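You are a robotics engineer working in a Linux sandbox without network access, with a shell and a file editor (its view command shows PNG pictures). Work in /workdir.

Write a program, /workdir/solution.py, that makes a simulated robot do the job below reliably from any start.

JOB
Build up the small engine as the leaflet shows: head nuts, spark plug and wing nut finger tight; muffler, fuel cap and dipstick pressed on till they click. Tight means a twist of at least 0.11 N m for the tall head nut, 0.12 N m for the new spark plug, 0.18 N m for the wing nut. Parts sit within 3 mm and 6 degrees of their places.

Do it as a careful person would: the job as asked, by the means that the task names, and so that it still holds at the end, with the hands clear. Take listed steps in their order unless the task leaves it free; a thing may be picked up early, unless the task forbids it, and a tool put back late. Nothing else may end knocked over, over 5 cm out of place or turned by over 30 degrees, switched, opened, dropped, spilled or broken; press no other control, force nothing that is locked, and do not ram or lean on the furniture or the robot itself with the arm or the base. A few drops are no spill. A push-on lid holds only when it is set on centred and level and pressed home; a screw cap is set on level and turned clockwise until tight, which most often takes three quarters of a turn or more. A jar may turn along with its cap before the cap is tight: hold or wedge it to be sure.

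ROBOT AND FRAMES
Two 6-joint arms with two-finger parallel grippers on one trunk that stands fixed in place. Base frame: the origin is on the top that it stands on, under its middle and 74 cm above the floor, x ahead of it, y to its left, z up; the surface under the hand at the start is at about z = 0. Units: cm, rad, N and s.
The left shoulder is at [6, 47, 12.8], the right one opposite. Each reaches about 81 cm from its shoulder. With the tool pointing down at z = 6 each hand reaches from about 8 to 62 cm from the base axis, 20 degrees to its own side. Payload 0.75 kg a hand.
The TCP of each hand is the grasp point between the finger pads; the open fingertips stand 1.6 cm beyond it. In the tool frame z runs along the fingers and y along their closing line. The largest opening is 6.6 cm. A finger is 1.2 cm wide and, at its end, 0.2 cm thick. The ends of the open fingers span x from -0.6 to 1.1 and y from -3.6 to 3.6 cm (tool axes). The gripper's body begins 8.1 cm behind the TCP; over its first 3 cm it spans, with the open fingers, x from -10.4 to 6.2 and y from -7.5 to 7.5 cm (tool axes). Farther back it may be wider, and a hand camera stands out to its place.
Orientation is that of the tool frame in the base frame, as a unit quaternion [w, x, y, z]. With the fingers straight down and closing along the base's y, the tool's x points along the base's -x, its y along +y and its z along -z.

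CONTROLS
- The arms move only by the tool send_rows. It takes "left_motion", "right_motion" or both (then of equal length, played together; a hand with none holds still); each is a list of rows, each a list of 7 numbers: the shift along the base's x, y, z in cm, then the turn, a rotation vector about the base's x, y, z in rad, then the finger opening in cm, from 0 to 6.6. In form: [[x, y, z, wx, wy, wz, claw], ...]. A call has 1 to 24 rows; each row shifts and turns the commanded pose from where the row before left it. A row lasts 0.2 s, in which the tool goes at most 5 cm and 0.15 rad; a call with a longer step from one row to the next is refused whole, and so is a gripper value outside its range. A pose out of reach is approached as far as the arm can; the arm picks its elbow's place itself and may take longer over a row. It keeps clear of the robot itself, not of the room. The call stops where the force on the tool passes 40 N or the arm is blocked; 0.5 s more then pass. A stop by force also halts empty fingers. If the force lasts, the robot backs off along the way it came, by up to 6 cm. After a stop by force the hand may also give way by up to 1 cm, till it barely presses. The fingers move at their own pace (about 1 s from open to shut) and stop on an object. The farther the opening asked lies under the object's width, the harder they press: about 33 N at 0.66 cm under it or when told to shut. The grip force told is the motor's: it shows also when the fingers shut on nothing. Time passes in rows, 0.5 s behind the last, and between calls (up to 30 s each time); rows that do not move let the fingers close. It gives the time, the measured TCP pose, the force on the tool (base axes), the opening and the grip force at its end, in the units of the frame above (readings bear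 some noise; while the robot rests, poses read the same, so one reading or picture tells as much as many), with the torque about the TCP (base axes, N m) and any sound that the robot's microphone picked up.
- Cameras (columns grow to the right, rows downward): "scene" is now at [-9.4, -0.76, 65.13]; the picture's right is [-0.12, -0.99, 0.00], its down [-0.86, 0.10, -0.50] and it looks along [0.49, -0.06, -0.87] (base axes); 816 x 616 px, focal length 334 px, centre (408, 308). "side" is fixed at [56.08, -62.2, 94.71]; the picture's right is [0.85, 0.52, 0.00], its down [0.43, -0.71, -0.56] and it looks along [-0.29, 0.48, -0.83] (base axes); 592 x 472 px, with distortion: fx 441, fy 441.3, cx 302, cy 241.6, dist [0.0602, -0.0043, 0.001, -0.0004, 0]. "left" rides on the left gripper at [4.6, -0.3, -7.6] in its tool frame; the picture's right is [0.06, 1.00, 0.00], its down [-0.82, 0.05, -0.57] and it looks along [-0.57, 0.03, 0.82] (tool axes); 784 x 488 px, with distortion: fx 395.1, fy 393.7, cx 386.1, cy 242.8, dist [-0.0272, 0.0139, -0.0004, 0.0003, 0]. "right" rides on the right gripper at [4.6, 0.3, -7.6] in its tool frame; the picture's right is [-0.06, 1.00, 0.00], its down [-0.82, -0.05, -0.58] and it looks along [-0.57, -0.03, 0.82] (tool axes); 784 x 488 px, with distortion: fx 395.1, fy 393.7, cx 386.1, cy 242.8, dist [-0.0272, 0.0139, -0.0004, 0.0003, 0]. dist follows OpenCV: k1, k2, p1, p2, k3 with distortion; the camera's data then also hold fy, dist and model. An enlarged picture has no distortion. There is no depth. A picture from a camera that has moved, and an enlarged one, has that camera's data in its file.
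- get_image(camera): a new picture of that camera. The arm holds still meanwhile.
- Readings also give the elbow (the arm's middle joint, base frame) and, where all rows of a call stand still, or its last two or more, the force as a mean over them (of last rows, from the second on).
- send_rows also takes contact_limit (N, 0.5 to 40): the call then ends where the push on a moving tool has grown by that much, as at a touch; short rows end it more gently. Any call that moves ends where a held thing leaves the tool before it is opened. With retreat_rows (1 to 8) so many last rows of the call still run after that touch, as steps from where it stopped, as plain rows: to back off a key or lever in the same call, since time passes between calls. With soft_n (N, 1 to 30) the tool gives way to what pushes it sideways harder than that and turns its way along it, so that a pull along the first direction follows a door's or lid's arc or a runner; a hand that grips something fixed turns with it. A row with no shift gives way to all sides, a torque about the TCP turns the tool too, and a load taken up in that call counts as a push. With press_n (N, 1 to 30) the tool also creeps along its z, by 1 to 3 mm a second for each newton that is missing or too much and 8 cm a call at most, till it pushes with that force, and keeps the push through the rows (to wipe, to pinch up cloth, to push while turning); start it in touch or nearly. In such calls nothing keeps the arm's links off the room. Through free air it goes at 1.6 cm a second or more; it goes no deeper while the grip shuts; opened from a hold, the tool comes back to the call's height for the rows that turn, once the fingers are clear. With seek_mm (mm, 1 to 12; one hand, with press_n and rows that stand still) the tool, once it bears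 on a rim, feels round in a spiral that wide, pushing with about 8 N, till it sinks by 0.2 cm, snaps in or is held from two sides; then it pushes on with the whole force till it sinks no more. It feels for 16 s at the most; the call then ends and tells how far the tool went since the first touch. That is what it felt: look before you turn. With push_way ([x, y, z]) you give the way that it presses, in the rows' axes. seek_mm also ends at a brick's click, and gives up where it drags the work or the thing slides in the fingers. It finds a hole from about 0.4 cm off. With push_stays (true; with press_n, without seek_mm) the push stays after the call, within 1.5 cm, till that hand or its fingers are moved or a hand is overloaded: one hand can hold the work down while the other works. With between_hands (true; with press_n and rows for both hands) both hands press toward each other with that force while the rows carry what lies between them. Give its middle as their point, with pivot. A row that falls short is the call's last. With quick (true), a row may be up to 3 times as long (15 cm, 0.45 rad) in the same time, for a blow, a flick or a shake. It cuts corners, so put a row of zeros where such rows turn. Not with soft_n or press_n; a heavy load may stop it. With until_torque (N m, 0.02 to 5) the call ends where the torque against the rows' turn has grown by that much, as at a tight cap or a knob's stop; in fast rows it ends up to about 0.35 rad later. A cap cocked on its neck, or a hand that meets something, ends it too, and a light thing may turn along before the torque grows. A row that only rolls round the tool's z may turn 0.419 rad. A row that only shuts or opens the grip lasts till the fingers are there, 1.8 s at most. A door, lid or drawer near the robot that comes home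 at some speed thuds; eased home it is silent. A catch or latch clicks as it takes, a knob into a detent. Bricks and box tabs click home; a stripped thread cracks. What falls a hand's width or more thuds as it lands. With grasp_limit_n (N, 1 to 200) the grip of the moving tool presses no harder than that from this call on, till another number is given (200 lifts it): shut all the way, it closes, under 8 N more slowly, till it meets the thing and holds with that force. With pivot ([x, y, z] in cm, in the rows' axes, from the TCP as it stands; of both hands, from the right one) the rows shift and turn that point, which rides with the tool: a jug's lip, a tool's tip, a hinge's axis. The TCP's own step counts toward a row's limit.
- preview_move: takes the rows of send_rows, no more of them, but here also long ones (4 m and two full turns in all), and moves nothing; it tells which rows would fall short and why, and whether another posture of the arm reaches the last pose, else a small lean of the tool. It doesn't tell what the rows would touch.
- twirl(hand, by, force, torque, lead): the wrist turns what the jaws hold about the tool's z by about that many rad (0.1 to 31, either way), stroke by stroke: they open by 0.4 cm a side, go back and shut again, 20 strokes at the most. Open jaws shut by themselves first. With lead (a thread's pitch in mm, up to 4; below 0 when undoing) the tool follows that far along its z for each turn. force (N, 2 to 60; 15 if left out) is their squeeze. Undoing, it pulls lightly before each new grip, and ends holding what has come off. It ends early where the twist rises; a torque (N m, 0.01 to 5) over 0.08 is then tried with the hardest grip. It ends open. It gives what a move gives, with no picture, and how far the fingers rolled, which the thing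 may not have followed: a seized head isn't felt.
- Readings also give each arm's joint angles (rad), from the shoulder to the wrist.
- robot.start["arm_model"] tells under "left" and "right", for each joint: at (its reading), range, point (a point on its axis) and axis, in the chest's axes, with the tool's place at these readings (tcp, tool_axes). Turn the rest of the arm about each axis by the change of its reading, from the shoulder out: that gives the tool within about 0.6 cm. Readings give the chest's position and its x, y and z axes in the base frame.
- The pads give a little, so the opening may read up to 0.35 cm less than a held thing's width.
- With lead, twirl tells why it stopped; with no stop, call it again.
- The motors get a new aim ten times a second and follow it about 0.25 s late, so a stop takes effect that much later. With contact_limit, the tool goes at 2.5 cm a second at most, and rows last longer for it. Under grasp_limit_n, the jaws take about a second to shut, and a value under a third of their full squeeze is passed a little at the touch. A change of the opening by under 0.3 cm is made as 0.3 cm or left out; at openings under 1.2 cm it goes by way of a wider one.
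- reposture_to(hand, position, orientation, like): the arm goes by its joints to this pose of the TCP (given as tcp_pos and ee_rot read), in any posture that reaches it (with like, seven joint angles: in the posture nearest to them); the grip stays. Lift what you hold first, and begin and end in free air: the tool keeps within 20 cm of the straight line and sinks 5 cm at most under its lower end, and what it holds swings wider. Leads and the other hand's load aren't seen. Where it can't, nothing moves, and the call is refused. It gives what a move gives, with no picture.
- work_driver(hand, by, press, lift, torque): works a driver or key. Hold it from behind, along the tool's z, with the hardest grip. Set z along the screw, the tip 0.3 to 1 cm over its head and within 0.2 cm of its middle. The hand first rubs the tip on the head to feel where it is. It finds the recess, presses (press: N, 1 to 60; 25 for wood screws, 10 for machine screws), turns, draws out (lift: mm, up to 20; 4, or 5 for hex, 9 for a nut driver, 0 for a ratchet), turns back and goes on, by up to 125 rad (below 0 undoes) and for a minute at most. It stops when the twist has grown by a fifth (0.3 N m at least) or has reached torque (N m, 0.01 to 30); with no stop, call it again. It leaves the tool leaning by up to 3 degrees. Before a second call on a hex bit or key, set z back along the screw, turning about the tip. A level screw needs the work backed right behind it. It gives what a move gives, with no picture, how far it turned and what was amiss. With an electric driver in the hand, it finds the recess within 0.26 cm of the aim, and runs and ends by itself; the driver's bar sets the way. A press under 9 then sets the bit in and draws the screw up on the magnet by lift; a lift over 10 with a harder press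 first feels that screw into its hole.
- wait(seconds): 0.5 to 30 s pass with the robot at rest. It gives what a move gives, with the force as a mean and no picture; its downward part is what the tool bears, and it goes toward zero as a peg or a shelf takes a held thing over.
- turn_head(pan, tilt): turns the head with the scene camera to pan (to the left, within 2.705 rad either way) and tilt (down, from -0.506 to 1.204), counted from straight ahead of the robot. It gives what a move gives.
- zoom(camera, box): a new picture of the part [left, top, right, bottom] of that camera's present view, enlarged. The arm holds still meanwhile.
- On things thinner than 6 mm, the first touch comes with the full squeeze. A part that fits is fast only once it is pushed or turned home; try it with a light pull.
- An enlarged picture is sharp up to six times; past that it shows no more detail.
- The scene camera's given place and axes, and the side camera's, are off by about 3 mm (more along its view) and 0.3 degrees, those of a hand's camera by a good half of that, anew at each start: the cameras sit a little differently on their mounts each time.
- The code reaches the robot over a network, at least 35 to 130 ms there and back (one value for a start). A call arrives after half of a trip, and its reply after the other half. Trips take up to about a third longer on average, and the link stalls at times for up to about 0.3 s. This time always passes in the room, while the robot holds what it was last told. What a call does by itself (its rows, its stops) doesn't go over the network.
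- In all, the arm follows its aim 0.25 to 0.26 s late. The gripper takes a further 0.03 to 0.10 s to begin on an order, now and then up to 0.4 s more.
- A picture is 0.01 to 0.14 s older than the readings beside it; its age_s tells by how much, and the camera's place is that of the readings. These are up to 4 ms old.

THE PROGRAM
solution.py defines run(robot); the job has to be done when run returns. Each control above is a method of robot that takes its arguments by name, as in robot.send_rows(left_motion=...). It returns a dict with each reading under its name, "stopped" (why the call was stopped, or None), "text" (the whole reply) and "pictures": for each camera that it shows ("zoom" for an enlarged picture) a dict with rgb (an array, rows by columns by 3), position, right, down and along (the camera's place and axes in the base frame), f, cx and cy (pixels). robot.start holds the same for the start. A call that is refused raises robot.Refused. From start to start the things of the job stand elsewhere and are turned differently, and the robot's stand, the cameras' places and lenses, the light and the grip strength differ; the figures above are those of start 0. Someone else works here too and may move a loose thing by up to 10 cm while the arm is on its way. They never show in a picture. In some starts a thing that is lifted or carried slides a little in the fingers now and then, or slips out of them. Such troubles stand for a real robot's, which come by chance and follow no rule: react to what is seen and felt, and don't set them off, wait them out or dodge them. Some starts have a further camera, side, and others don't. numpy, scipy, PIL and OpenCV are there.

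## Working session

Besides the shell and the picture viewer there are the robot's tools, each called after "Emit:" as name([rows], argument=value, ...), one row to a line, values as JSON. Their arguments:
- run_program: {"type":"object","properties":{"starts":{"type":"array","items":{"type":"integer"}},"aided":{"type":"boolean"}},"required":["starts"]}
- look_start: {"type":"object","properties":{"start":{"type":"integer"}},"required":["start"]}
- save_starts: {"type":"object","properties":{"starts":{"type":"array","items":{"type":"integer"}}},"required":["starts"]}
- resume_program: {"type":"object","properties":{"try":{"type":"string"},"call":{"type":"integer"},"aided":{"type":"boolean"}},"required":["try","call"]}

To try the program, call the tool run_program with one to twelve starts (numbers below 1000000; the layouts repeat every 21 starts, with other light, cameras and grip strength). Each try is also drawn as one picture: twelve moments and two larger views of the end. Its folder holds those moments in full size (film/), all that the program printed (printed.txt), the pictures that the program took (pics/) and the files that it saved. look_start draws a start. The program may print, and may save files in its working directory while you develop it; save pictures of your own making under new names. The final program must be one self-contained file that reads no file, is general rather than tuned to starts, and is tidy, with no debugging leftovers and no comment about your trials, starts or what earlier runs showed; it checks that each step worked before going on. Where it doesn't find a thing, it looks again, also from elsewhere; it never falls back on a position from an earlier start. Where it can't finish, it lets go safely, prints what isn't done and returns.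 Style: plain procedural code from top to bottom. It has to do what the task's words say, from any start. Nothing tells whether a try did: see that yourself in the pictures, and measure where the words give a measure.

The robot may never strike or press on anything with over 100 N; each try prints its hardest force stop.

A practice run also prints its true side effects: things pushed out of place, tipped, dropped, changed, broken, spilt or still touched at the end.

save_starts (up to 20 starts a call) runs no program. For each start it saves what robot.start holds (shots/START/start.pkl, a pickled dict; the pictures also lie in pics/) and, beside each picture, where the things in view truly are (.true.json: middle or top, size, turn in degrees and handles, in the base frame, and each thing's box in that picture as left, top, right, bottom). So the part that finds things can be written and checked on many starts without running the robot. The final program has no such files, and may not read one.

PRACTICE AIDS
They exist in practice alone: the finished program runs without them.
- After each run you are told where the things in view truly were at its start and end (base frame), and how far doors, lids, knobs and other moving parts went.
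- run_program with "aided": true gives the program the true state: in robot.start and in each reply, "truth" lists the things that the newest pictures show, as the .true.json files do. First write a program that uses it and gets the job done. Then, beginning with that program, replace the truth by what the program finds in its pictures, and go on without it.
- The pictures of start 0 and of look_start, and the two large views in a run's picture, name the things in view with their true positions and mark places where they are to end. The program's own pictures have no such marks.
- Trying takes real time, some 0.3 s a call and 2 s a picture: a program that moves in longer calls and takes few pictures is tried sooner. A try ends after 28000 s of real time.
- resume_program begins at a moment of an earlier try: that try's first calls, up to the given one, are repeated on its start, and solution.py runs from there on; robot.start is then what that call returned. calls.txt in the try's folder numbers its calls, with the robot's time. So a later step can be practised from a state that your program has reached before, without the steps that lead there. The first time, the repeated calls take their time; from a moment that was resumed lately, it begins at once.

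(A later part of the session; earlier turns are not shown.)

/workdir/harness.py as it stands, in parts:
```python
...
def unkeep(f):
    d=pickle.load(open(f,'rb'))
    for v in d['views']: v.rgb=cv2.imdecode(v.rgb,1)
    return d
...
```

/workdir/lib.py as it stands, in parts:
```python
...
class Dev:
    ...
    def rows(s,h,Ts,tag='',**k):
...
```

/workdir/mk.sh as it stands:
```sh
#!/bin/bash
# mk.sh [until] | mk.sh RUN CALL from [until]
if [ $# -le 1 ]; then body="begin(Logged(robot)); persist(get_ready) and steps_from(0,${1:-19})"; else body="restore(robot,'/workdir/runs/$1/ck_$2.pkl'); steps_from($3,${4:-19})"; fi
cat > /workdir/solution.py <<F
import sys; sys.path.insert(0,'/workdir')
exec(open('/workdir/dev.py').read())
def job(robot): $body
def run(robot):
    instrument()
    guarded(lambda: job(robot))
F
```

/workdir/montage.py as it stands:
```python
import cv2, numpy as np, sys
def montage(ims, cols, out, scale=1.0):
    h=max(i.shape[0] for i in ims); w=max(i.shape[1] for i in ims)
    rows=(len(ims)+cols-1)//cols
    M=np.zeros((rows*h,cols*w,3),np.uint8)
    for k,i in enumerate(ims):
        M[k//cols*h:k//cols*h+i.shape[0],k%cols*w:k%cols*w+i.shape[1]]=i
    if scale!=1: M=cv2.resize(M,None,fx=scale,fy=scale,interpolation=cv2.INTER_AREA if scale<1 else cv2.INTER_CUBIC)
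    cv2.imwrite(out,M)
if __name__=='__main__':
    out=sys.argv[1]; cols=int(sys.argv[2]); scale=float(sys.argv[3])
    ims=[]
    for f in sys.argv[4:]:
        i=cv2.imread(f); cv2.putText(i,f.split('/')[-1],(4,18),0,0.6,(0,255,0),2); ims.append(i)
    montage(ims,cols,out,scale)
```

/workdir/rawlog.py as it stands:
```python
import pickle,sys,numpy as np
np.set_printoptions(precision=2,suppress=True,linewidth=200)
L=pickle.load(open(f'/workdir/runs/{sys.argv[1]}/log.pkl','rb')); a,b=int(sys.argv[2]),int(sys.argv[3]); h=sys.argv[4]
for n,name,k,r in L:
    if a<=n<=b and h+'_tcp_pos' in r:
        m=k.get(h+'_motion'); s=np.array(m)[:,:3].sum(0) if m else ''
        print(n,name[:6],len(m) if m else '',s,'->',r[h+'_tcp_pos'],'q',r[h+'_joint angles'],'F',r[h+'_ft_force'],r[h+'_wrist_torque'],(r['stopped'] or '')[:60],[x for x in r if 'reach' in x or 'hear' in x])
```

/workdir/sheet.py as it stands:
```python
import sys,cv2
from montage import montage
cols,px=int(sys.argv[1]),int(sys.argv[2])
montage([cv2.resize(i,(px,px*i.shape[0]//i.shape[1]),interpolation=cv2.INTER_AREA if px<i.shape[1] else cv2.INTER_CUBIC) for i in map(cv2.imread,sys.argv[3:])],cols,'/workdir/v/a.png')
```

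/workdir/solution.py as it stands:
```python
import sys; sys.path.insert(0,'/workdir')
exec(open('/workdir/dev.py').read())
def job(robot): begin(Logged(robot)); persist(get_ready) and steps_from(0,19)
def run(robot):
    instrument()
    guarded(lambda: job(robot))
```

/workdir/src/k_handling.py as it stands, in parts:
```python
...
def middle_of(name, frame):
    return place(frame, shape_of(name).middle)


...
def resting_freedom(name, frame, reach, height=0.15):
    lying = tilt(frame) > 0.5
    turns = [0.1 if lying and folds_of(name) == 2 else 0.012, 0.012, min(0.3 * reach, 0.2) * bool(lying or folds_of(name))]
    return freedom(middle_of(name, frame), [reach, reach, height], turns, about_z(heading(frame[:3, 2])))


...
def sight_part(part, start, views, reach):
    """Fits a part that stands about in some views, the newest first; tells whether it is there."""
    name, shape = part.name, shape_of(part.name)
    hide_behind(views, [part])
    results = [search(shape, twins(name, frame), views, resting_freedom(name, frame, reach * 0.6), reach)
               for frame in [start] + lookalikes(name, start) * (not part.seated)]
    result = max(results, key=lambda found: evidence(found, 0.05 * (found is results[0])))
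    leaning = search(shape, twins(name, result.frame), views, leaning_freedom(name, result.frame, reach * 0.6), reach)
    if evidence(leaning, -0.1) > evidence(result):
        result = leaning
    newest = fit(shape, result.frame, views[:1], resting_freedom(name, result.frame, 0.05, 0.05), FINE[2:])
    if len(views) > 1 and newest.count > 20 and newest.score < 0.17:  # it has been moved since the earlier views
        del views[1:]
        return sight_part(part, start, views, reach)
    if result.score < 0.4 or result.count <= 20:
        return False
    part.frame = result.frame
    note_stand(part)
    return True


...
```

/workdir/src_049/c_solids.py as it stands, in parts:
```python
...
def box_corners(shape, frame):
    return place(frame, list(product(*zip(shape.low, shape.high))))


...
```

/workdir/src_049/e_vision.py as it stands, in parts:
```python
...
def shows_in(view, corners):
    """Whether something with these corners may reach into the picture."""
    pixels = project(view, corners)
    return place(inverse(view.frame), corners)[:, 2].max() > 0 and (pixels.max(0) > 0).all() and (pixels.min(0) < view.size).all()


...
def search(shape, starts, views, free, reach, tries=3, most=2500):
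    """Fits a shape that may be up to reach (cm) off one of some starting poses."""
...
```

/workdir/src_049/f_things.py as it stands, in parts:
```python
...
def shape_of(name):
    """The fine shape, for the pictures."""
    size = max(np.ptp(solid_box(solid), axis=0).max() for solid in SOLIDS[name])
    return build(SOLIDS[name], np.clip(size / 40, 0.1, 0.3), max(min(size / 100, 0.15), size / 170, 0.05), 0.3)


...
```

```bash
cd /workdir && sed -n '/def hide_behind/,/^def /p' src/g_world.py; cat > t_newest2.py <<'E'
exec(open('/workdir/dev.py').read())
from multiprocessing import Pool
def one(f):
    d=unkeep(f); vs=d['views']
    if len(vs)<2: return None
    v=vs[0]; m=middle_of(d['name'],d['frame'])
    v.things=[(shape_of(n),fr) for n,fr in d['things'] if not (n==d['name'] and norm(middle_of(n,fr)-m)<2.5) and shows_in(v,box_corners(shape_of(n),fr))]
    r=fit(shape_of(d['name']),d['frame'],[v],resting_freedom(d['name'],d['frame'],.05,.05),FINE[2:])
    return r.score,r.count,f[5:]
fs=sorted(glob.glob('runs/048*/views/*see*')+glob.glob('runs/050*/views/*see*'))
with Pool(6) as p: rows=sorted(r for r in p.map(one,fs,8) if r)
print(len(rows))
for r in rows[:22]: print(f'{r[0]:.2f}',*r[1:])
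E
nproc; time python3 t_newest2.py
```

```text
def hide_behind_robot(view, camera, postures):
    """Tells a view what of the robot stands in its way; of a camera's own arm, only the fingers do."""
    pieces = [(corners, 0.3) for corners in POST_CORNERS[1:]]
    for hand, joints in postures.items():
        elbow, wrist, tool = arm_links(hand, joints)
        corners = [place(tool, piece) for piece in hand_pieces(width_now(hand))]
        corners += [link_corners(elbow, wrist, 3.2), link_corners(SHOULDER[hand], elbow, 4.5)]
        pieces += [(piece, 0.12) for piece in corners[:6]] + [(piece, 0.3) for piece in corners[6:] if hand != camera]
    view.hulls = [hull_planes(corners, margin) for corners, margin in pieces if shows_in(view, corners)]
    return view


def look(camera, at=None, half=12.0):
def hide_behind(views, without=(), engine=True):
    """Tells the views which things may stand in the way of the one sought."""
    for view in views:
        view.things = [(bulk_of(name), frame) for name, frame in things(without)[not engine:]
                       if shows_in(view, box_corners(shape_of(name), frame))]
    return views


def fit_engine(view, reach):
2
924
0.04 201 050_start117/views/0854_see_pan.pkl
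0.05 197 048_start113/views/0593_see_head_nut.pkl
0.05 139 048_start111/views/0921_see_lid.pkl
0.06 106 050_start119/views/0186_see_dowel_sleeve.pkl
0.06 776 048_start105/views/0325_see_head.pkl
0.07 135 048_start111/views/0928_see_lid.pkl
0.08 199 048_start113/views/0598_see_head_nut.pkl
0.09 752 050_start121/views/0371_see_head.pkl
0.26 183 048_start115/views/0707_see_head_nut.pkl
0.39 134 050_start125/views/0081_see_intake_valve.pkl
0.44 253 050_start117/views/0773_see_spark_plug.pkl
0.45 62 048_start114/views/1236_see_dipstick.pkl
0.45 125 048_start110/views/0083_see_intake_valve.pkl
0.45 230 048_start115/views/0817_see_spark_plug.pkl
0.46 76 048_start114/views/1233_see_dipstick.pkl
0.47 68 050_start121/views/1275_see_dipstick.pkl
0.47 231 048_start113/views/0796_see_spark_plug.pkl
0.47 109 048_start106/views/0115_see_intake_valve.pkl
0.47 251 050_start124/views/0992_see_wing_nut.pkl
0.48 119 048_start110/views/0079_see_intake_valve.pkl
0.49 63 050_start119/views/1242_see_dipstick.pkl
0.49 95 048_start113/views/1231_see_dipstick.pkl
real	0m11.140s
user	0m21.167s
sys	0m0.551s
```

```bash
cd /workdir && sed -i 's/newest.score < 0.17/newest.score < 0.2/' src/k_handling.py && W=170 ./lg 050_start120 505 580 | head -50; python3 rawlog.py 050_start120 538 548 right | cut -c1-170
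```

```text
[509|719s] roll 0.29/0.30 twist 0.21 w=1.4 [3.64 -4.07 19.86] 0.5
[510|720s] roll 0.09/0.08 twist 0.29 w=1.41 [3.64 -4.06 19.85] 0.4
[511|721s] roll 0.08/0.08 twist 0.40 w=1.41 [3.64 -4.06 19.86] 0.3
[516|724s] seated head nut -0.03 0.75 n 531 at [0.02 0.02 -0.04] tilt 0.1
[516|724s] truth []
[516|724s] == checkpoint done head nut
[516|724s] STEP head nut
[516|724s] plan head nut at [16.9 -4.2 1.1] 4.39 left lean 98 [0. 0. 1.9] [-1.4 0.9 0.9 0.2 1.4 -0.4] [-0.6 0.9 1.1 -1.6 1.8 1.9]
[516|724s] plan head nut at [48.2 0.2 1.1] inf
[516|724s] plan head nut at [16.9 -4.2 1.1] 4.39 left lean 98 [0. 0. 1.9] [-1.4 0.9 0.9 0.2 1.4 -0.4] [-0.6 0.9 1.1 -1.6 1.8 1.9]
[516|724s] plan head nut at [16.9 -4.2 1.1] 3.36 right lean 121 [0. 0. 1.9] [1.4 0.6 1.4 -0.3 1.4 -0.8] [1.4 0.8 1.2 -0. 1.6 -0.2]
[519|737s] part head nut False 0.11 n 162 off [-1.53 -0.02 -0.13] [-1.1 -2.5 12.9]
[520|737s] found with right missing ['head nut']
[520|737s] TROUBLE the head nut is not where it was ['bring:275', 'take:165', 'doubt:24']
[522|745s] STEP head nut
[522|745s] plan head nut at [48.2 0.2 1.1] inf
[525|745s] plan head nut at [48.2 0.2 1.1] 3.08 right lean 105 [0. 0. 1.9] [0.8 1. 0.7 -0.1 1.2 1.3] [0.5 0.2 2.1 0.1 1. -2.4]
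[528|755s] part head nut 0.74 n 195 off [0.08 0.04 0.04] [-0.1 -0.1 0.1]
[533|759s] part head nut 0.72 n 390 off [0.03 0.02 0.14] [-0.2 -0.5 -0.]
[542|766s] part head nut 0.65 n 584 off [0.04 0.02 0.11] [-0.2 -0.4 -0.2]
[548|772s] TROUBLE the fingers do not get down to the head nut ['bring:275', 'take:186']
[549|777s] STEP head nut
[549|777s] plan head nut at [48.3 0.3 1.1] inf
[552|777s] plan head nut at [48.3 0.3 1.1] 3.37 right lean 98 [0. 0. 1.4] [0.8 1. 0.8 0.1 1.1 -0.2] [0.6 0.1 2.2 -0.1 0.8 0.8]
[554|786s] part head nut 0.70 n 188 off [0.05 0.02 0.05] [0. -0. 0.4]
[558|789s] part head nut 0.69 n 376 off [0.08 0.08 -0.06] [0. 0.1 0.2]
[562|792s] part head nut 0.61 n 565 off [0.07 0.05 -0.02] [-0.1 -0.2 -0.1]
[566|797s] fingers (0,) w=2.81 g=32.0 F=[10.8, 10.3, -0.1] M=[-0.04, 0.15, 0.04]
[568|798s] held head nut 0.82 (0.42/0.82) n 109 off [-0.14 0.13 -0.22] [3.2 -0.1 0.9] w=2.81
[568|798s] revise 0.25 0.06
[572|807s] fingers (3.91,) w=3.9 g=0.0 F=[-0.6, -1.2, -0.9] M=[0.06, -0.08, 0.02]
[574|809s] plan head nut at [34.2 -28.5 1.1] 1.92 right lean 52 [0. 0. 1.9] [0.1 0.1 2.5 1.3 0.8 0.8] [0.9 0.2 1.6 0.6 0.5 -0.8]
[576|814s] part head nut 0.79 n 210 off [-0.37 -0.11 0.25] [0.7 0. -1.1]
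[579|816s] part head nut 0.76 n 418 off [-0.36 -0.07 0.14] [1.1 -0. -1.]
538 repost   -> [49.45, -0.43, 3.39] q [0.838, 0.946, 0.0, 0.73, -0.063, 1.161, 1.405] F [12.2, 10.9, 14.8] [0.32, 0.53, 0.04]  []
539 repost   -> [49.21, -0.72, 3.33] q [0.838, 0.948, 0.0, 0.723, -0.065, 1.187, 1.398] F [-10.8, -13.2, 0.5] [0.26, 0.1, -0.13]  []
540 repost   -> [49.17, -0.64, 3.52] q [0.841, 0.948, 0.0, 0.719, -0.066, 1.19, 1.398] F [9.3, 11.0, -3.1] [-0.02, 0.14, -0.04]  []
541 repost   -> [49.1, -0.54, 3.45] q [0.841, 0.948, 0.0, 0.719, -0.063, 1.187, 1.4] F [1.1, 0.3, 3.1] [-0.1, 0.04, -0.04]  []
543 send_r 2 [ 0.53 -0.18 -1.47] -> [49.34, -0.19, 3.46] q [0.841, 0.958, 0.0, 0.703, -0.059, 1.18, 1.401] F [-13.4, -13.7, 6.7] [0.1, 0.34, 0.07]  []
544 repost   -> [49.46, -0.05, 3.53] q [0.841, 0.956, 0.0, 0.703, -0.059, 1.169, 1.403] F [11.4, 12.4, 12.2] [0.26, 0.51, 0.0]  []
545 repost   -> [49.23, -0.25, 3.39] q [0.841, 0.955, 0.0, 0.709, -0.056, 1.18, 1.403] F [-12.0, -13.8, 13.7] [0.6, 0.51, -0.12]  []
546 repost   -> [49.11, -0.49, 3.39] q [0.841, 0.963, 0.0, 0.691, -0.061, 1.21, 1.4] F [-9.4, -11.0, 1.4] [0.09, 0.26, -0.12]  []
547 repost   -> [49.22, -0.46, 3.42] q [0.841, 0.969, 0.0, 0.681, -0.063, 1.215, 1.4] F [-14.6, -15.4, -0.1] [0.18, 0.07, -0.09]  []
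548 repost   -> [49.25, -0.54, 3.44] q [0.841, 0.965, 0.0, 0.686, -0.066, 1.211, 1.398] F [13.7, 17.2, -1.4] [0.16, 0.05, -0.1]  []
```

```bash
cd /workdir && ./mk.sh 7
```

```text
(no output)
```

Emit:
run_program(starts=[125,121,105,20,26])

```text
start 125: the program ran to its end; ended at 675 s after 517 calls; force stops 0; side effects: none; picture: runs/051_start125/film.png
truly, at the start (base frame, cm): intake valve middle [41.1, 0.0, 0.7], turned -16.0 degrees; exhaust valve middle [27.8, -31.9, 0.7], turned 25.0 degrees; dowel sleeve middle [15.5, -7.1, 0.7], turned -6.0 degrees; dowel sleeve middle [19.7, 26.2, 0.7], turned -144.0 degrees; copper head gasket middle [43.2, 24.1, 1.3], turned -51.0 degrees; cylinder head middle [53.1, 9.5, 1.5], turned 86.0 degrees; air cleaner pan middle [27.9, -44.5, 0.7], turned -36.0 degrees; pleated element middle [6.5, -10.1, 1.8], turned -173.0 degrees; air cleaner lid middle [26.3, -20.3, 0.6], turned -134.0 degrees; tank strainer middle [33.7, 39.6, 1.6], turned 86.0 degrees; tall head nut middle [35.2, -29.2, 0.9], turned 153.0 degrees; tall head nut middle [22.5, -28.1, 0.9], turned 77.0 degrees; tall head nut middle [34.0, -20.4, 0.9], turned -35.0 degrees; tall head nut middle [16.4, -28.2, 0.9], turned 65.0 degrees; new spark plug middle [42.2, -25.2, 6.4], turned -91.0 degrees; wing nut middle [36.4, -45.4, 0.8], turned 141.0 degrees
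truly, at the end (base frame, cm): intake valve middle [25.4, -5.1, 12.5], turned -90.0 degrees; exhaust valve middle [28.6, -5.1, 12.5], turned 32.0 degrees; dowel sleeve middle [30.6, -6.5, 16.0], turned 75.0 degrees; dowel sleeve middle [24.0, 1.5, 16.0], turned -133.0 degrees; copper head gasket middle [27.1, -2.5, 16.1], turned -90.0 degrees; cylinder head middle [27.1, -2.5, 17.7], turned -90.0 degrees; air cleaner pan middle [27.9, -44.5, 0.7], turned -36.0 degrees; pleated element middle [6.5, -10.1, 1.8], turned -173.0 degrees; air cleaner lid middle [26.3, -20.3, 0.6], turned -134.0 degrees; tank strainer middle [33.7, 39.6, 1.6], turned 86.0 degrees; tall head nut middle [24.0, 1.5, 19.6], turned -42.0 degrees; tall head nut middle [22.5, -28.1, 0.9], turned 77.0 degrees; tall head nut middle [34.0, -20.4, 0.9], turned -35.0 degrees; tall head nut middle [16.4, -28.2, 0.9], turned 65.0 degrees; new spark plug middle [42.2, -25.2, 6.4], turned -91.0 degrees; wing nut middle [36.4, -45.4, 0.8], turned 141.0 degrees
trouble: the gasket is not in the hand

start 121: the program ran to its end; ended at 676 s after 505 calls; force stops 0; side effects: none; picture: runs/051_start121/film.png
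truly, at the start (base frame, cm): intake valve middle [46.1, 10.3, 0.7], turned 93.0 degrees; exhaust valve middle [52.9, 4.1, 0.7], turned 133.0 degrees; dowel sleeve middle [46.4, 4.9, 0.7], turned 146.0 degrees; dowel sleeve middle [28.9, 37.5, 0.7], turned 28.0 degrees; copper head gasket middle [45.4, 28.1, 1.3], turned -118.0 degrees; cylinder head middle [30.7, 26.2, 1.5], turned -115.0 degrees; air cleaner pan middle [5.0, -17.5, 0.7], turned -29.0 degrees; pleated element middle [12.3, 8.7, 1.8], turned -67.0 degrees; air cleaner lid middle [17.6, -37.0, 0.6], turned 10.0 degrees; tank strainer middle [8.1, 26.8, 1.6], turned -83.0 degrees; tall head nut middle [22.7, -28.8, 0.9], turned -87.0 degrees; tall head nut middle [21.5, -17.2, 0.9], turned -157.0 degrees; tall head nut middle [9.1, -7.2, 0.9], turned 149.0 degrees; tall head nut middle [8.0, 1.3, 0.9], turned 159.0 degrees; new spark plug middle [45.7, -27.1, 6.4], turned -84.0 degrees; wing nut middle [34.5, -27.1, 0.8], turned 140.0 degrees
truly, at the end (base frame, cm): intake valve middle [30.4, -0.1, 12.5], turned -55.0 degrees; dowel sleeve middle [29.0, 6.5, 16.0], turned -14.0 degrees; copper head gasket middle [32.0, 2.4, 16.1], turned -90.0 degrees; cylinder head middle [32.0, 2.5, 17.7], turned -90.0 degrees; air cleaner pan middle [5.0, -17.5, 0.7], turned -29.0 degrees; pleated element middle [12.3, 8.7, 1.8], turned -67.0 degrees; air cleaner lid middle [17.6, -37.0, 0.6], turned 10.0 degrees; tank strainer middle [8.1, 26.8, 1.6], turned -83.0 degrees; tall head nut middle [29.0, 6.5, 19.6], turned -86.0 degrees; tall head nut middle [21.5, -17.2, 0.9], turned -157.0 degrees; tall head nut middle [9.1, -7.2, 0.9], turned 149.0 degrees; tall head nut middle [8.0, 1.3, 0.9], turned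 159.0 degrees; new spark plug middle [45.7, -27.1, 6.4], turned -84.0 degrees; wing nut middle [34.5, -27.1, 0.8], turned 140.0 degrees; muffler middle [49.5, 42.4, 2.1], turned 70.0 degrees; fuel cap middle [39.9, 48.5, 1.0], turned -79.0 degrees

start 105: the program ran to its end; ended at 1408 s after 1236 calls; force stops 0; side effects: none; picture: runs/051_start105/film.png
truly, at the start (base frame, cm): intake valve middle [32.3, -14.5, 0.7], turned -75.0 degrees; exhaust valve middle [46.8, -5.1, 0.7], turned 37.0 degrees; dowel sleeve middle [34.8, 41.2, 0.7], turned -97.0 degrees; dowel sleeve middle [57.3, 13.1, 0.7], turned 85.0 degrees; copper head gasket middle [49.7, 26.7, 1.3], turned -80.0 degrees; cylinder head middle [18.5, 20.4, 1.5], turned -111.0 degrees; air cleaner pan middle [50.0, 5.9, 0.7], turned -89.0 degrees; pleated element middle [10.1, -0.3, 1.8], turned -158.0 degrees; air cleaner lid middle [20.8, -31.1, 0.6], turned -23.0 degrees; tank strainer middle [20.0, -0.8, 1.6], turned 99.0 degrees; tall head nut middle [7.6, -25.2, 0.9], turned -25.0 degrees; tall head nut middle [21.6, -46.8, 0.9], turned 80.0 degrees; tall head nut middle [27.5, -21.5, 0.9], turned -105.0 degrees; tall head nut middle [16.9, -19.5, 0.9], turned -143.0 degrees; new spark plug middle [44.0, -32.8, 6.4], turned -96.0 degrees; wing nut middle [36.3, -42.3, 0.8], turned -38.0 degrees
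truly, at the end (base frame, cm): intake valve middle [30.4, -0.1, 12.5], turned -125.0 degrees; exhaust valve middle [33.6, -0.1, 12.5], turned 91.0 degrees; dowel sleeve middle [29.0, 6.5, 16.0], turned -137.0 degrees; dowel sleeve middle [35.6, -1.5, 16.0], turned 44.0 degrees; copper head gasket middle [31.9, 2.5, 16.5], turned -88.0 degrees; cylinder head middle [18.5, 20.4, 1.5], turned -111.0 degrees; air cleaner pan middle [50.0, 5.9, 0.7], turned -89.0 degrees; pleated element middle [10.1, -0.3, 1.8], turned -158.0 degrees; air cleaner lid middle [20.8, -31.1, 0.6], turned -23.0 degrees; tank strainer middle [20.0, -0.8, 1.6], turned 99.0 degrees; tall head nut middle [7.6, -25.2, 0.9], turned -25.0 degrees; tall head nut middle [21.6, -46.8, 0.9], turned 80.0 degrees; tall head nut middle [27.5, -21.5, 0.9], turned -105.0 degrees; tall head nut middle [16.9, -19.5, 0.9], turned -143.0 degrees; new spark plug middle [44.0, -32.8, 6.4], turned -96.0 degrees; wing nut middle [36.3, -42.3, 0.8], turned -38.0 degrees
trouble: the gasket cannot be taken
trouble: the gasket cannot be taken
trouble: the gasket cannot be taken
trouble: the gasket cannot be taken
trouble: the gasket cannot be taken
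trouble: the gasket cannot be taken
trouble: the gasket cannot be taken
trouble: the gasket cannot be taken
gave up at gasket

start 20: the program ran to its end; ended at 677 s after 531 calls; force stops 0; side effects: none; picture: runs/051_start20/film.png
truly, at the start (base frame, cm): intake valve middle [41.1, 0.0, 0.7], turned -16.0 degrees; exhaust valve middle [27.8, -31.9, 0.7], turned 25.0 degrees; dowel sleeve middle [15.5, -7.1, 0.7], turned -6.0 degrees; dowel sleeve middle [19.7, 26.2, 0.7], turned -144.0 degrees; copper head gasket middle [43.2, 24.1, 1.3], turned -51.0 degrees; cylinder head middle [53.1, 9.5, 1.5], turned 86.0 degrees; air cleaner pan middle [27.9, -44.5, 0.7], turned -36.0 degrees; pleated element middle [6.5, -10.1, 1.8], turned -173.0 degrees; air cleaner lid middle [26.3, -20.3, 0.6], turned -134.0 degrees; tank strainer middle [33.7, 39.6, 1.6], turned 86.0 degrees; tall head nut middle [35.2, -29.2, 0.9], turned 153.0 degrees; tall head nut middle [22.5, -28.1, 0.9], turned 77.0 degrees; tall head nut middle [34.0, -20.4, 0.9], turned -35.0 degrees; tall head nut middle [16.4, -28.2, 0.9], turned 65.0 degrees; new spark plug middle [42.2, -25.2, 6.4], turned -91.0 degrees; wing nut middle [36.4, -45.4, 0.8], turned 141.0 degrees
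truly, at the end (base frame, cm): intake valve middle [25.4, -5.1, 12.5], turned -90.0 degrees; exhaust valve middle [28.6, -5.1, 12.5], turned 55.0 degrees; dowel sleeve middle [30.6, -6.5, 16.0], turned 54.0 degrees; copper head gasket middle [27.0, -2.5, 16.1], turned -90.0 degrees; cylinder head middle [27.0, -2.5, 17.7], turned -90.0 degrees; air cleaner pan middle [27.9, -44.5, 0.7], turned -36.0 degrees; pleated element middle [6.5, -10.1, 1.8], turned -173.0 degrees; air cleaner lid middle [26.3, -20.3, 0.6], turned -134.0 degrees; tank strainer middle [33.7, 39.6, 1.6], turned 86.0 degrees; tall head nut middle [24.0, 1.5, 19.6], turned -39.0 degrees; tall head nut middle [22.5, -28.1, 0.9], turned 77.0 degrees; tall head nut middle [34.0, -20.4, 0.9], turned -35.0 degrees; tall head nut middle [16.4, -28.2, 0.9], turned 65.0 degrees; new spark plug middle [42.2, -25.2, 6.4], turned -91.0 degrees; wing nut middle [36.4, -45.4, 0.8], turned 141.0 degrees; muffler middle [21.9, 33.1, 2.1], turned 163.0 degrees
trouble: the fingers do not get down to the intake valve

start 26: the program ran to its end; ended at 794 s after 582 calls; force stops 0; side effects: none; picture: runs/051_start26/film.png
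truly, at the start (base frame, cm): intake valve middle [38.3, -22.6, 0.7], turned 71.0 degrees; exhaust valve middle [28.6, -25.1, 0.7], turned -12.0 degrees; dowel sleeve middle [21.2, 8.0, 0.7], turned -59.0 degrees; dowel sleeve middle [20.4, 3.5, 0.7], turned 114.0 degrees; copper head gasket middle [40.5, 24.9, 1.3], turned -108.0 degrees; cylinder head middle [20.4, 33.0, 1.5], turned 34.0 degrees; air cleaner pan middle [49.2, -0.9, 0.7], turned 19.0 degrees; pleated element middle [18.6, -24.3, 1.8], turned 2.0 degrees; air cleaner lid middle [23.7, -55.1, 0.6], turned -141.0 degrees; tank strainer middle [63.0, 9.2, 1.6], turned -166.0 degrees; tall head nut middle [12.8, -10.4, 0.9], turned 30.0 degrees; tall head nut middle [18.1, -10.7, 0.9], turned -163.0 degrees; tall head nut middle [42.3, -54.6, 0.9], turned -87.0 degrees; tall head nut middle [17.2, -36.5, 0.9], turned 89.0 degrees; new spark plug middle [38.3, -38.3, 6.4], turned -120.0 degrees; wing nut middle [34.4, -52.8, 0.8], turned -40.0 degrees
truly, at the end (base frame, cm): intake valve middle [30.4, -10.1, 12.5], turned 0.0 degrees; exhaust valve middle [33.6, -10.1, 12.5], turned 2.0 degrees; dowel sleeve middle [29.0, -3.5, 16.0], turned 160.0 degrees; dowel sleeve middle [35.6, -11.5, 16.0], turned -73.0 degrees; copper head gasket middle [32.0, -7.6, 16.1], turned -90.0 degrees; cylinder head middle [32.0, -7.6, 17.7], turned -90.0 degrees; air cleaner pan middle [49.2, -0.9, 0.7], turned 19.0 degrees; pleated element middle [18.6, -24.3, 1.8], turned 2.0 degrees; air cleaner lid middle [23.7, -55.1, 0.6], turned -141.0 degrees; tank strainer middle [63.0, 9.2, 1.6], turned -166.0 degrees; tall head nut middle [12.8, -10.4, 0.9], turned 30.0 degrees; tall head nut middle [18.1, -10.7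, 0.9], turned -163.0 degrees; tall head nut middle [42.9, -48.4, 0.9], turned -171.0 degrees; tall head nut middle [29.0, -3.5, 19.6], turned 143.0 degrees; new spark plug middle [38.3, -38.3, 6.4], turned -120.0 degrees; wing nut middle [34.4, -52.8, 0.8], turned -40.0 degrees
trouble: the arm was held up
trouble: the arm was held up
```

```bash
cd /workdir && ./odd 051 | cut -c1-150; n=$(grep -m1 "STEP gasket" runs/051_start105/log.txt | sed 's/^\[\([0-9]*\).*/\1/'); W=170 ./lg 051_start105 $n $((n+150)) | head -60
```

```text
== start105 done 4 snaps 0
[334|403s] TROUBLE the gasket cannot be taken ['bring:291', 'doubt:24']
[465|553s] TROUBLE the gasket cannot be taken ['bring:291', 'doubt:24']
[589|679s] TROUBLE the gasket cannot be taken ['bring:291', 'doubt:24']
[723|815s] TROUBLE the gasket cannot be taken ['bring:291', 'doubt:24']
[840|950s] TROUBLE the gasket cannot be taken ['bring:291', 'doubt:24']
[970|1094s] TROUBLE the gasket cannot be taken ['bring:291', 'doubt:24']
[1101|1238s] TROUBLE the gasket cannot be taken ['bring:291', 'doubt:24']
[1234|1379s] TROUBLE the gasket cannot be taken ['bring:291', 'doubt:24']
== start121 done 7 snaps 0
== start125 done 7 snaps 0
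[255|319s]    !  in row 4 (left hand): the held thing left the tool
[257|322s] TROUBLE the gasket is not in the hand ['bring:286', 'take:199', '<lambda>:48', 'sight_held:101']
== start20 done 7 snaps 0
[94|139s] TROUBLE the fingers do not get down to the intake valve ['bring:286', 'take:190']
== start26 done 7 snaps 0
[172|247s]    !  in row 5 (right hand): the held thing left the tool
[173|253s] TROUBLE the arm was held up ['bring:288', 'lower_into:211', 'travel:269']
[484|636s]    !  in row 6 (right hand): the held thing left the tool
[485|640s] TROUBLE the arm was held up ['bring:288', 'lower_into:211', 'travel:269']
[294|355s] seated dowel sleeve 0.02 0.52 n 214 at [0. 0.03 -0.01] tilt 0.0
[294|355s] truth []
[294|355s] == checkpoint done dowel sleeve
[294|355s] STEP gasket
[294|355s] plan gasket at [49.5 26.6 1.2] 1.39 left lean 0 [-3.2 -0.2 0.1] [-0.5 0.5 1.6 0. 1.1 0.9] [-1.1 0.5 1. -0. 1.7 0.5]
[297|363s] part gasket 0.84 n 204 off [0.02 0.08 -0.16] [-0.2 0.3 -0.3]
[300|366s] part gasket 0.81 n 403 off [0.02 0.08 -0.15] [-0.1 0.1 -0.3]
[303|369s] part gasket 0.76 n 599 off [0.01 0.08 -0.16] [-0.2 0.2 -0.3]
[305|375s] fingers (0,) w=2.64 g=16.2 F=[6.5, -3.0, -0.2] M=[0.19, 0.15, 0.0]
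[307|376s] held gasket 0.81 (0.81/0.79) n 151 off [-0.05 0.18 0.03] [-0.5 -0.2 0.5] w=2.64
[307|376s] revise 0.17 0.01
[312|384s] held gasket 0.75 (0.75/0.75) n 681 off [-0.01 0.01 -0.04] [0. 0.3 0.1] w=2.62
[321|390s] held gasket 0.75 (0.75/0.75) n 675 off [0.01 -0.04 0.06] [0. -0. -0.1] w=2.62
[328|398s] over seat [0.02 0.07 2.46] w=2.62 g=16.3 F=[8.6, -17.6, 5.0] M=[0.11, 0.09, -0.03]
[328|398s] over seat [0.02 0.07 2.46] w=2.62 g=16.3 F=[8.6, -17.6, 5.0] M=[0.11, 0.09, -0.03]
[329|400s] over seat [-0. 0.06 0.79] w=2.62 g=16.0 F=[8.9, -18.2, 3.0] M=[0.08, 0.14, 0.12]
[329|400s] over seat [-0. 0.06 0.79] w=2.62 g=16.0 F=[8.9, -18.2, 3.0] M=[0.08, 0.14, 0.12]
[330|401s] fingers (3.52,) w=3.53 g=0.0 F=[1.3, -0.2, 0.4] M=[-0.02, 0.06, -0.1]
[334|403s] seated gasket 0.32 0.66 n 803 at [-0.16 -0.03 0.31] tilt 4.0
[334|403s] plan gasket at [31.6 2.4 16.3] inf
[334|403s] plan gasket at [31.6 2.4 16.3] inf
[334|403s] plan gasket at [31.6 2.4 16.3] inf
[334|403s] plan gasket at [31.6 2.4 16.3] inf
[334|403s] plan gasket at [31.6 2.4 16.3] inf
[334|403s] plan gasket at [31.6 2.4 16.3] inf
[334|403s] plan gasket at [31.6 2.4 16.3] inf
[334|403s] plan gasket at [31.6 2.4 16.3] inf
[334|403s] plan gasket at [31.6 2.4 16.3] inf
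[334|403s] plan gasket at [31.6 2.4 16.3] inf
[334|403s] plan gasket at [31.6 2.4 16.3] inf
[334|403s] plan gasket at [31.6 2.4 16.3] inf
[334|403s] TROUBLE the gasket cannot be taken ['bring:291', 'doubt:24']
[336|433s] STEP gasket
[367|433s] found with scene missing ['gasket', 'pan', 'fuel cap']
[372|467s] blob left [50. 5.] 418 pan
[373|467s] blob left [35. 21.] 199 fuel cap
[373|467s] blob left [36. 20.] 58 None
[374|467s] blob left [55. -8.] 83 None
[374|467s] found with left missing ['gasket']
[382|478s] blob right [48. 39.] 199 None
[384|478s] blob right [50. 24.] 46 None
[392|478s] found with right missing ['gasket']
[397|487s] found with right missing ['gasket']
[402|491s] blob right [51. -38.] 131 None
[402|491s] found with right missing ['gasket']
[410|499s] found with left missing ['gasket']
[419|505s] found with right missing ['gasket']
[430|512s] found with left missing ['gasket']
[438|520s] found with left missing ['gasket']
```

```bash
cd /workdir && rm -f v/a.png && ls runs/051_start105/ov | grep "^032[1-9]\|^033[0-4]" | tr '\n' ' ' && python3 sheet.py 3 560 $(ls runs/051_start105/ov/0334_*set* | head -3) $(ls runs/051_start105/ov/0321_*held* | head -3); python3 rawlog.py 051_start105 321 332 left | cut -c1-170
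```

```text
0321_83_held_gasket_0.75.jpg 0321_84_held_gasket_0.75.jpg 0321_85_held_gasket_0.75.jpg 0334_86_set_gasket_0.66.jpg 0334_87_set_gasket_0.66.jpg 0334_88_set_gasket_0.66.jpg 322 repost   -> [28.68, 2.24, 20.94] q [1.112, 0.548, 0.0, 0.836, -0.024, 1.759, -0.461] F [8.1, -19.0, 5.8] [0.16, 0.0, 0.12]  []
323 repost   -> [28.64, 2.28, 20.9] q [1.11, 0.538, 0.0, 0.853, -0.023, 1.744, -0.468] F [5.9, -14.5, 2.8] [-0.07, -0.01, 0.14]  []
324 repost   -> [28.66, 2.23, 20.69] q [1.112, 0.548, 0.0, 0.845, -0.023, 1.752, -0.468] F [-8.1, 14.3, -5.1] [-0.06, 0.05, 0.04]  []
325 repost   -> [28.65, 2.2, 21.15] q [1.11, 0.552, 0.0, 0.822, -0.021, 1.768, -0.471] F [-1.7, 3.6, -6.9] [-0.07, -0.12, 0.11]  []
326 repost   -> [28.7, 2.18, 20.42] q [1.11, 0.55, 0.0, 0.85, -0.021, 1.745, -0.471] F [8.5, -18.3, 5.2] [0.13, 0.07, 0.01]  []
327 repost   -> [28.7, 2.27, 20.78] q [1.11, 0.548, 0.0, 0.84, -0.024, 1.756, -0.468] F [1.0, 0.2, -6.0] [-0.16, 0.0, -0.14]  []
328 send_r 4 [-0.1   0.04 -1.36] -> [28.7, 2.29, 19.8] q [1.11, 0.539, 0.0, 0.887, -0.024, 1.719, -0.468] F [8.6, -17.6, 5.0] [0.11, 0.09, -0.03]  []
329 send_r 7 [-0.03 -0.09 -1.63] -> [28.69, 2.28, 18.13] q [1.112, 0.531, 0.0, 0.96, -0.024, 1.656, -0.468] F [8.9, -18.2, 3.0] [0.08, 0.14, 0.12]  []
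330 send_r 3 [ 0.15 -0.09 -0.71] -> [28.76, 2.27, 18.14] q [1.112, 0.529, 0.0, 0.96, -0.028, 1.653, -0.468] F [1.3, -0.2, 0.4] [-0.02, 0.06, -0.1]  []
331 send_r 6 [ 0.1  -0.09  3.04] -> [28.72, 2.31, 21.5] q [1.112, 0.557, 0.0, 0.801, -0.028, 1.789, -0.468] F [-8.3, 15.9, -6.9] [-0.1, 0.01, 0.11]  []
```

View /workdir/v/a.png

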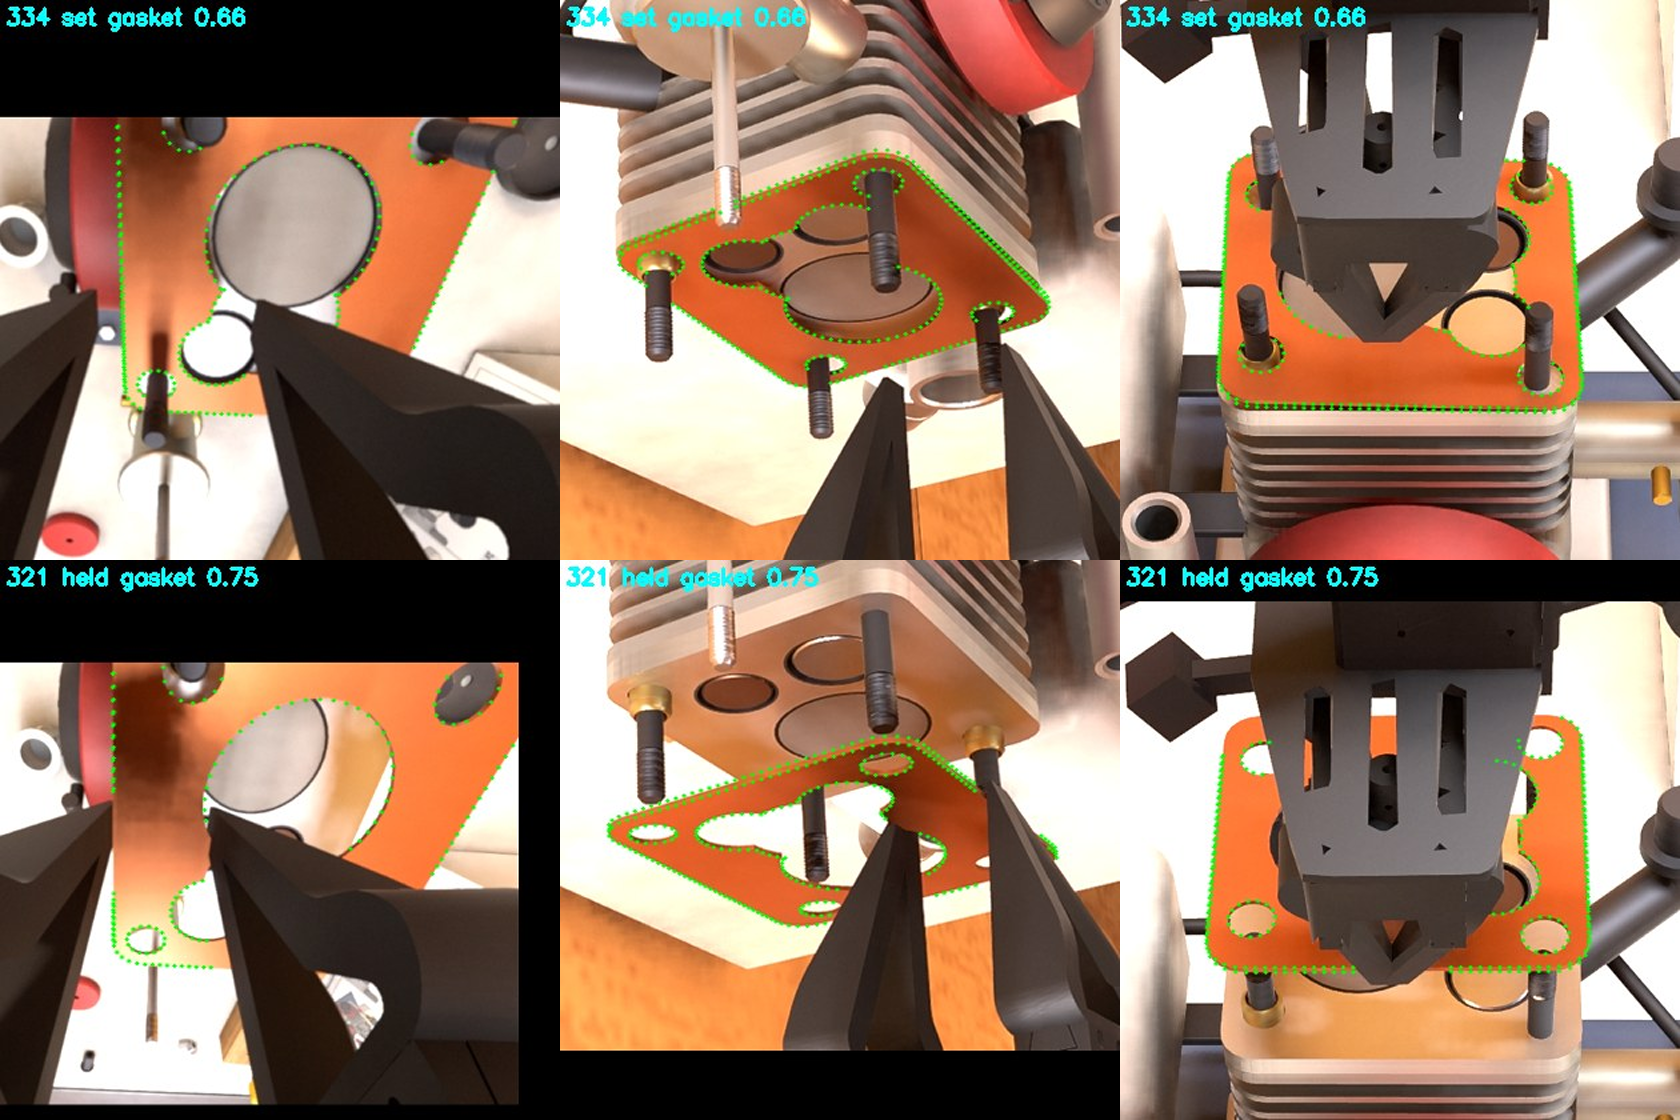

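```bash
cd /workdir && cat plan_lib.py | head -40; cat t_stuck.py | head -20; cat > t_gasket.py <<'E'
import glob,re
out=[]
for f in sorted(glob.glob('runs/03[4-9]*/log.txt')+glob.glob('runs/04*/log.txt')+glob.glob('runs/05*/log.txt')):
    over=None; step=None
    for l in open(f):
        m=re.search(r'STEP (.*)',l)
        if m: step=m.group(1).strip(); over=None
        if step!='gasket': continue
        m=re.search(r'plan gasket.* (left|right) lean +(\d+) \[([^\]]*)\]',l)
        if m: plan=m.group(3).split()[0]+'/'+m.group(2)
        m=re.search(r'over seat +\[([^\]]*)\].*F=\[(.*?)\]',l)
        if m: over=(float(m.group(1).split()[-1]),m.group(2).split()[-1])
        m=re.search(r'seated gasket (\S+)',l)
        if m and over: out.append((over[0],m.group(1),plan,over[1])); over=None
print(len(out),'; '.join(f'{a:.2f}>{b} {c}' for a,b,c,d in sorted(out)))
E
python3 t_gasket.py
```

```text
from dev import *
RUNS={int(d.split('start')[1]):d for d in sorted(glob.glob('/workdir/runs/02[89]_start*')+glob.glob('/workdir/runs/03[01]_start*'))}
import dev
def cb(hand,joints,op):
    tool=forward(hand,joints); b=place(tool,hand_balls(3.0)[:,:3]); r=norm(b[...,:2]-SHOULDER[hand][:2],axis=-1)-hand_balls(3.0)[:,3]
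    return norm(place(tool,[(0,3.2,-4),(0,-3.2,-4)])-SHOULDER[hand]*[1,1,0],axis=-1).min()>15.5
dev.clears_base=cb
def load(k):
    f=sorted(glob.glob(RUNS[k]+'/ck_*.pkl'),key=lambda f:int(f.split('_')[-1][:-4]))[0]
    vars(world).update(pickle.load(open(f,'rb')))
    if 'wing nut' in missing():
        n,F=[t for t in truth_parts(k) if t[0]=='wing nut'][0]
        d=[middle_of(p.name,p.frame)-middle_of(a,G) for p in world.parts for a,G in truth_parts(k) if a==p.name and norm(middle_of(p.name,p.frame)-middle_of(a,G))<2 and norm(middle_of(a,G)-middle_of(n,F))<25]
        world.parts.append(new_part(n,shifted(F,np.median(d,0)*[1,1,0])))
STEPS=[(name,seat) for name,kind in KINDS.items() for seat in kind.seats]
def seat_it(part,seat): part.seat,part.seated,part.frame=seat,True,world.engine@seat
def why(part,more=()):
    obs=things([part])
    for hand in HANDS:
        bests=[]; n=0
        for g in [*grasps_of(part.name),*more]:
            P=pick_options(part,hand,g,pick_frames(part)@g.tool); ok=np.isfinite(P.costs); n+=ok.sum()
            if ok.any():
                r=arm_room(hand,P.joints[ok].reshape(-1,6),open_width(g),obs).reshape(ok.sum(),-1); i=r.min(1).argmax()
                bests.append((r[i].min(),g,P.joints[ok][i,r[i].argmin()],r[i].argmin(),P.costs[ok][i],P.joints[ok][i]))
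        for r,g,q,st,c,Q in sorted(bests,key=lambda b:-b[0])[:3]:
            e,w,T=arm_links(hand,q); B=hand_balls(open_width(g)); rows=[]
            for o in [None]+obs:
                rr=room_around(place(T,B[:,:3])[:,None],B[:,3:],[o] if o else []); i=rr.argmin()
                if o is None: base=rr[i]
                fr=room_around((w+(e-w)*np.linspace(0,.6,6)[:,None])[None],3.5,[o] if o else [])[0]
                if rr[i]<.3 and (o is None or rr[i]<base): rows.append((o[0] if o else 'post',round(rr[i],2),B[i,:3].round(1).tolist()))
                if fr<.3: rows.append((o[0] if o else 'post','forearm',round(fr,2)))
            print('     ',hand,n,'reachable; room',round(r,2),'cost',round(c,2),'stage',st,'tilt',round(180-tilt(T)/DEG),'grip',g.at,'base',cb(hand,Q,3),q,*rows)
def upto(k,name):
    load(k)
    for n,seat in STEPS:
        ps=[p for p in world.parts if p.name==n and not p.seated]
        if n==name: ps[0].seat=seat; return ps[0]
        seat_it(ps[0],seat)
from dev import *
def state(run,n,name,hand,held):
    ck=max((f for f in glob.glob(f'runs/{run}/ck_*.pkl') if int(f.split('_')[-1][:-4])<=n),key=lambda f:int(f.split('_')[-1][:-4]))
    vars(world).update(pickle.load(open(ck,'rb')))
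    L=pickle.load(open(f'runs/{run}/log.pkl','rb')); world.reading=[r for k,_,_,r in L if k<=n and 'left_tcp_pos' in r][-1]
    d=pickle.load(open(glob.glob(f'runs/{run}/views/{held:04d}_held*')[0],'rb'))
    ps=[p for p in world.parts if p.name==name and not p.seated]
    if ps: p=min(ps,key=lambda p:norm(p.frame[:3,3]-d['frame'][:3,3]))
    else: p=new_part(name,d['frame']); world.parts.append(p)
    p.hand,p.in_hand,p.frame=hand,inverse(d['tool'])@d['frame'],d['frame']; world.arms[hand].opening=0
    return p
if __name__=='__main__':
  for a in (('044_start3',529,'head nut','right',526),('044_start9',1525,'dipstick','right',1525)):
    p=state(*a); h=a[3]; q=joints_now(h); print(a,q,path_room(h,q[None]),arm_room(h,q[None],width_now(h),things([p])))
    print(' stops',path_room(h,np.array(stops_near(h,q))))
    t=time.time()
    try: w=free_way(h,q,REST_POSTURE); print(w,forward(h,w)[:,:3,3],path_room(h,rows_along(h,w)))
    except Trouble as e: print(e)
    print(time.time()-t)
63 0.47>-0.06 -3.2/0; 0.49>-0.06 -3.2/0; 0.49>-0.08 3.2/0; 0.50>-0.05 -3.2/0; 0.58>-0.06 -3.52/23; 0.59>-0.05 -3.2/0; 0.63>-0.05 -3.52/23; 0.64>-0.06 -3.2/0; 0.71>-0.05 -3.2/0; 0.71>-0.05 -3.2/8; 0.77>-0.06 -3.2/0; 0.79>0.32 -3.2/0; 0.80>-0.07 3.2/15; 0.81>-0.05 -3.2/0; 0.83>-0.05 -3.2/23; 0.83>-0.06 -3.2/0; 0.83>-0.06 -3.2/0; 0.86>-0.04 -3.2/0; 0.86>-0.06 -3.2/0; 0.86>-0.06 -3.2/0; 0.88>-0.06 -3.2/0; 0.88>-0.06 -3.2/15; 0.88>-0.06 -3.2/8; 0.89>-0.05 -3.2/0; 0.90>-0.05 -3.2/8; 0.90>-0.06 -3.2/8; 0.92>-0.06 -3.2/0; 0.93>-0.06 -3.2/0; 0.93>-0.06 3.2/15; 0.94>-0.05 -3.2/8; 0.94>0.6 -3.2/0; 0.95>-0.07 -3.2/8; 0.96>-0.06 -3.2/23; 0.97>-0.06 -3.2/0; 0.97>-0.06 3.2/8; 0.97>-0.07 3.2/0; 0.98>-0.04 -3.2/0; 1.00>-0.05 -3.2/15; 1.00>-0.06 -3.2/15; 1.01>-0.07 -3.2/23; 1.01>-0.09 0./15; 1.02>-0.06 -3.2/0; 1.02>-0.06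 3.52/8; 1.03>-0.08 3.2/8; 1.04>-0.07 -3.2/0; 1.05>-0.06 -3.2/23; 1.06>-0.06 -3.2/0; 1.07>-0.06 -3.2/0; 1.08>-0.05 -3.2/0; 1.08>0.33 -3.2/0; 1.10>-0.03 -3.2/0; 1.10>-0.06 3.2/8; 1.10>0.63 -3.52/8; 1.11>-0.05 -3.52/0; 1.11>-0.06 3.2/15; 1.12>-0.06 -3.2/0; 1.13>-0.06 -3.2/0; 1.14>-0.06 -3.2/15; 1.15>-0.05 -3.2/23; 1.15>-0.06 -3.2/15; 1.15>-0.06 -3.2/23; 1.17>-0.05 -3.2/23; 1.17>0.59 -3.2/0
```

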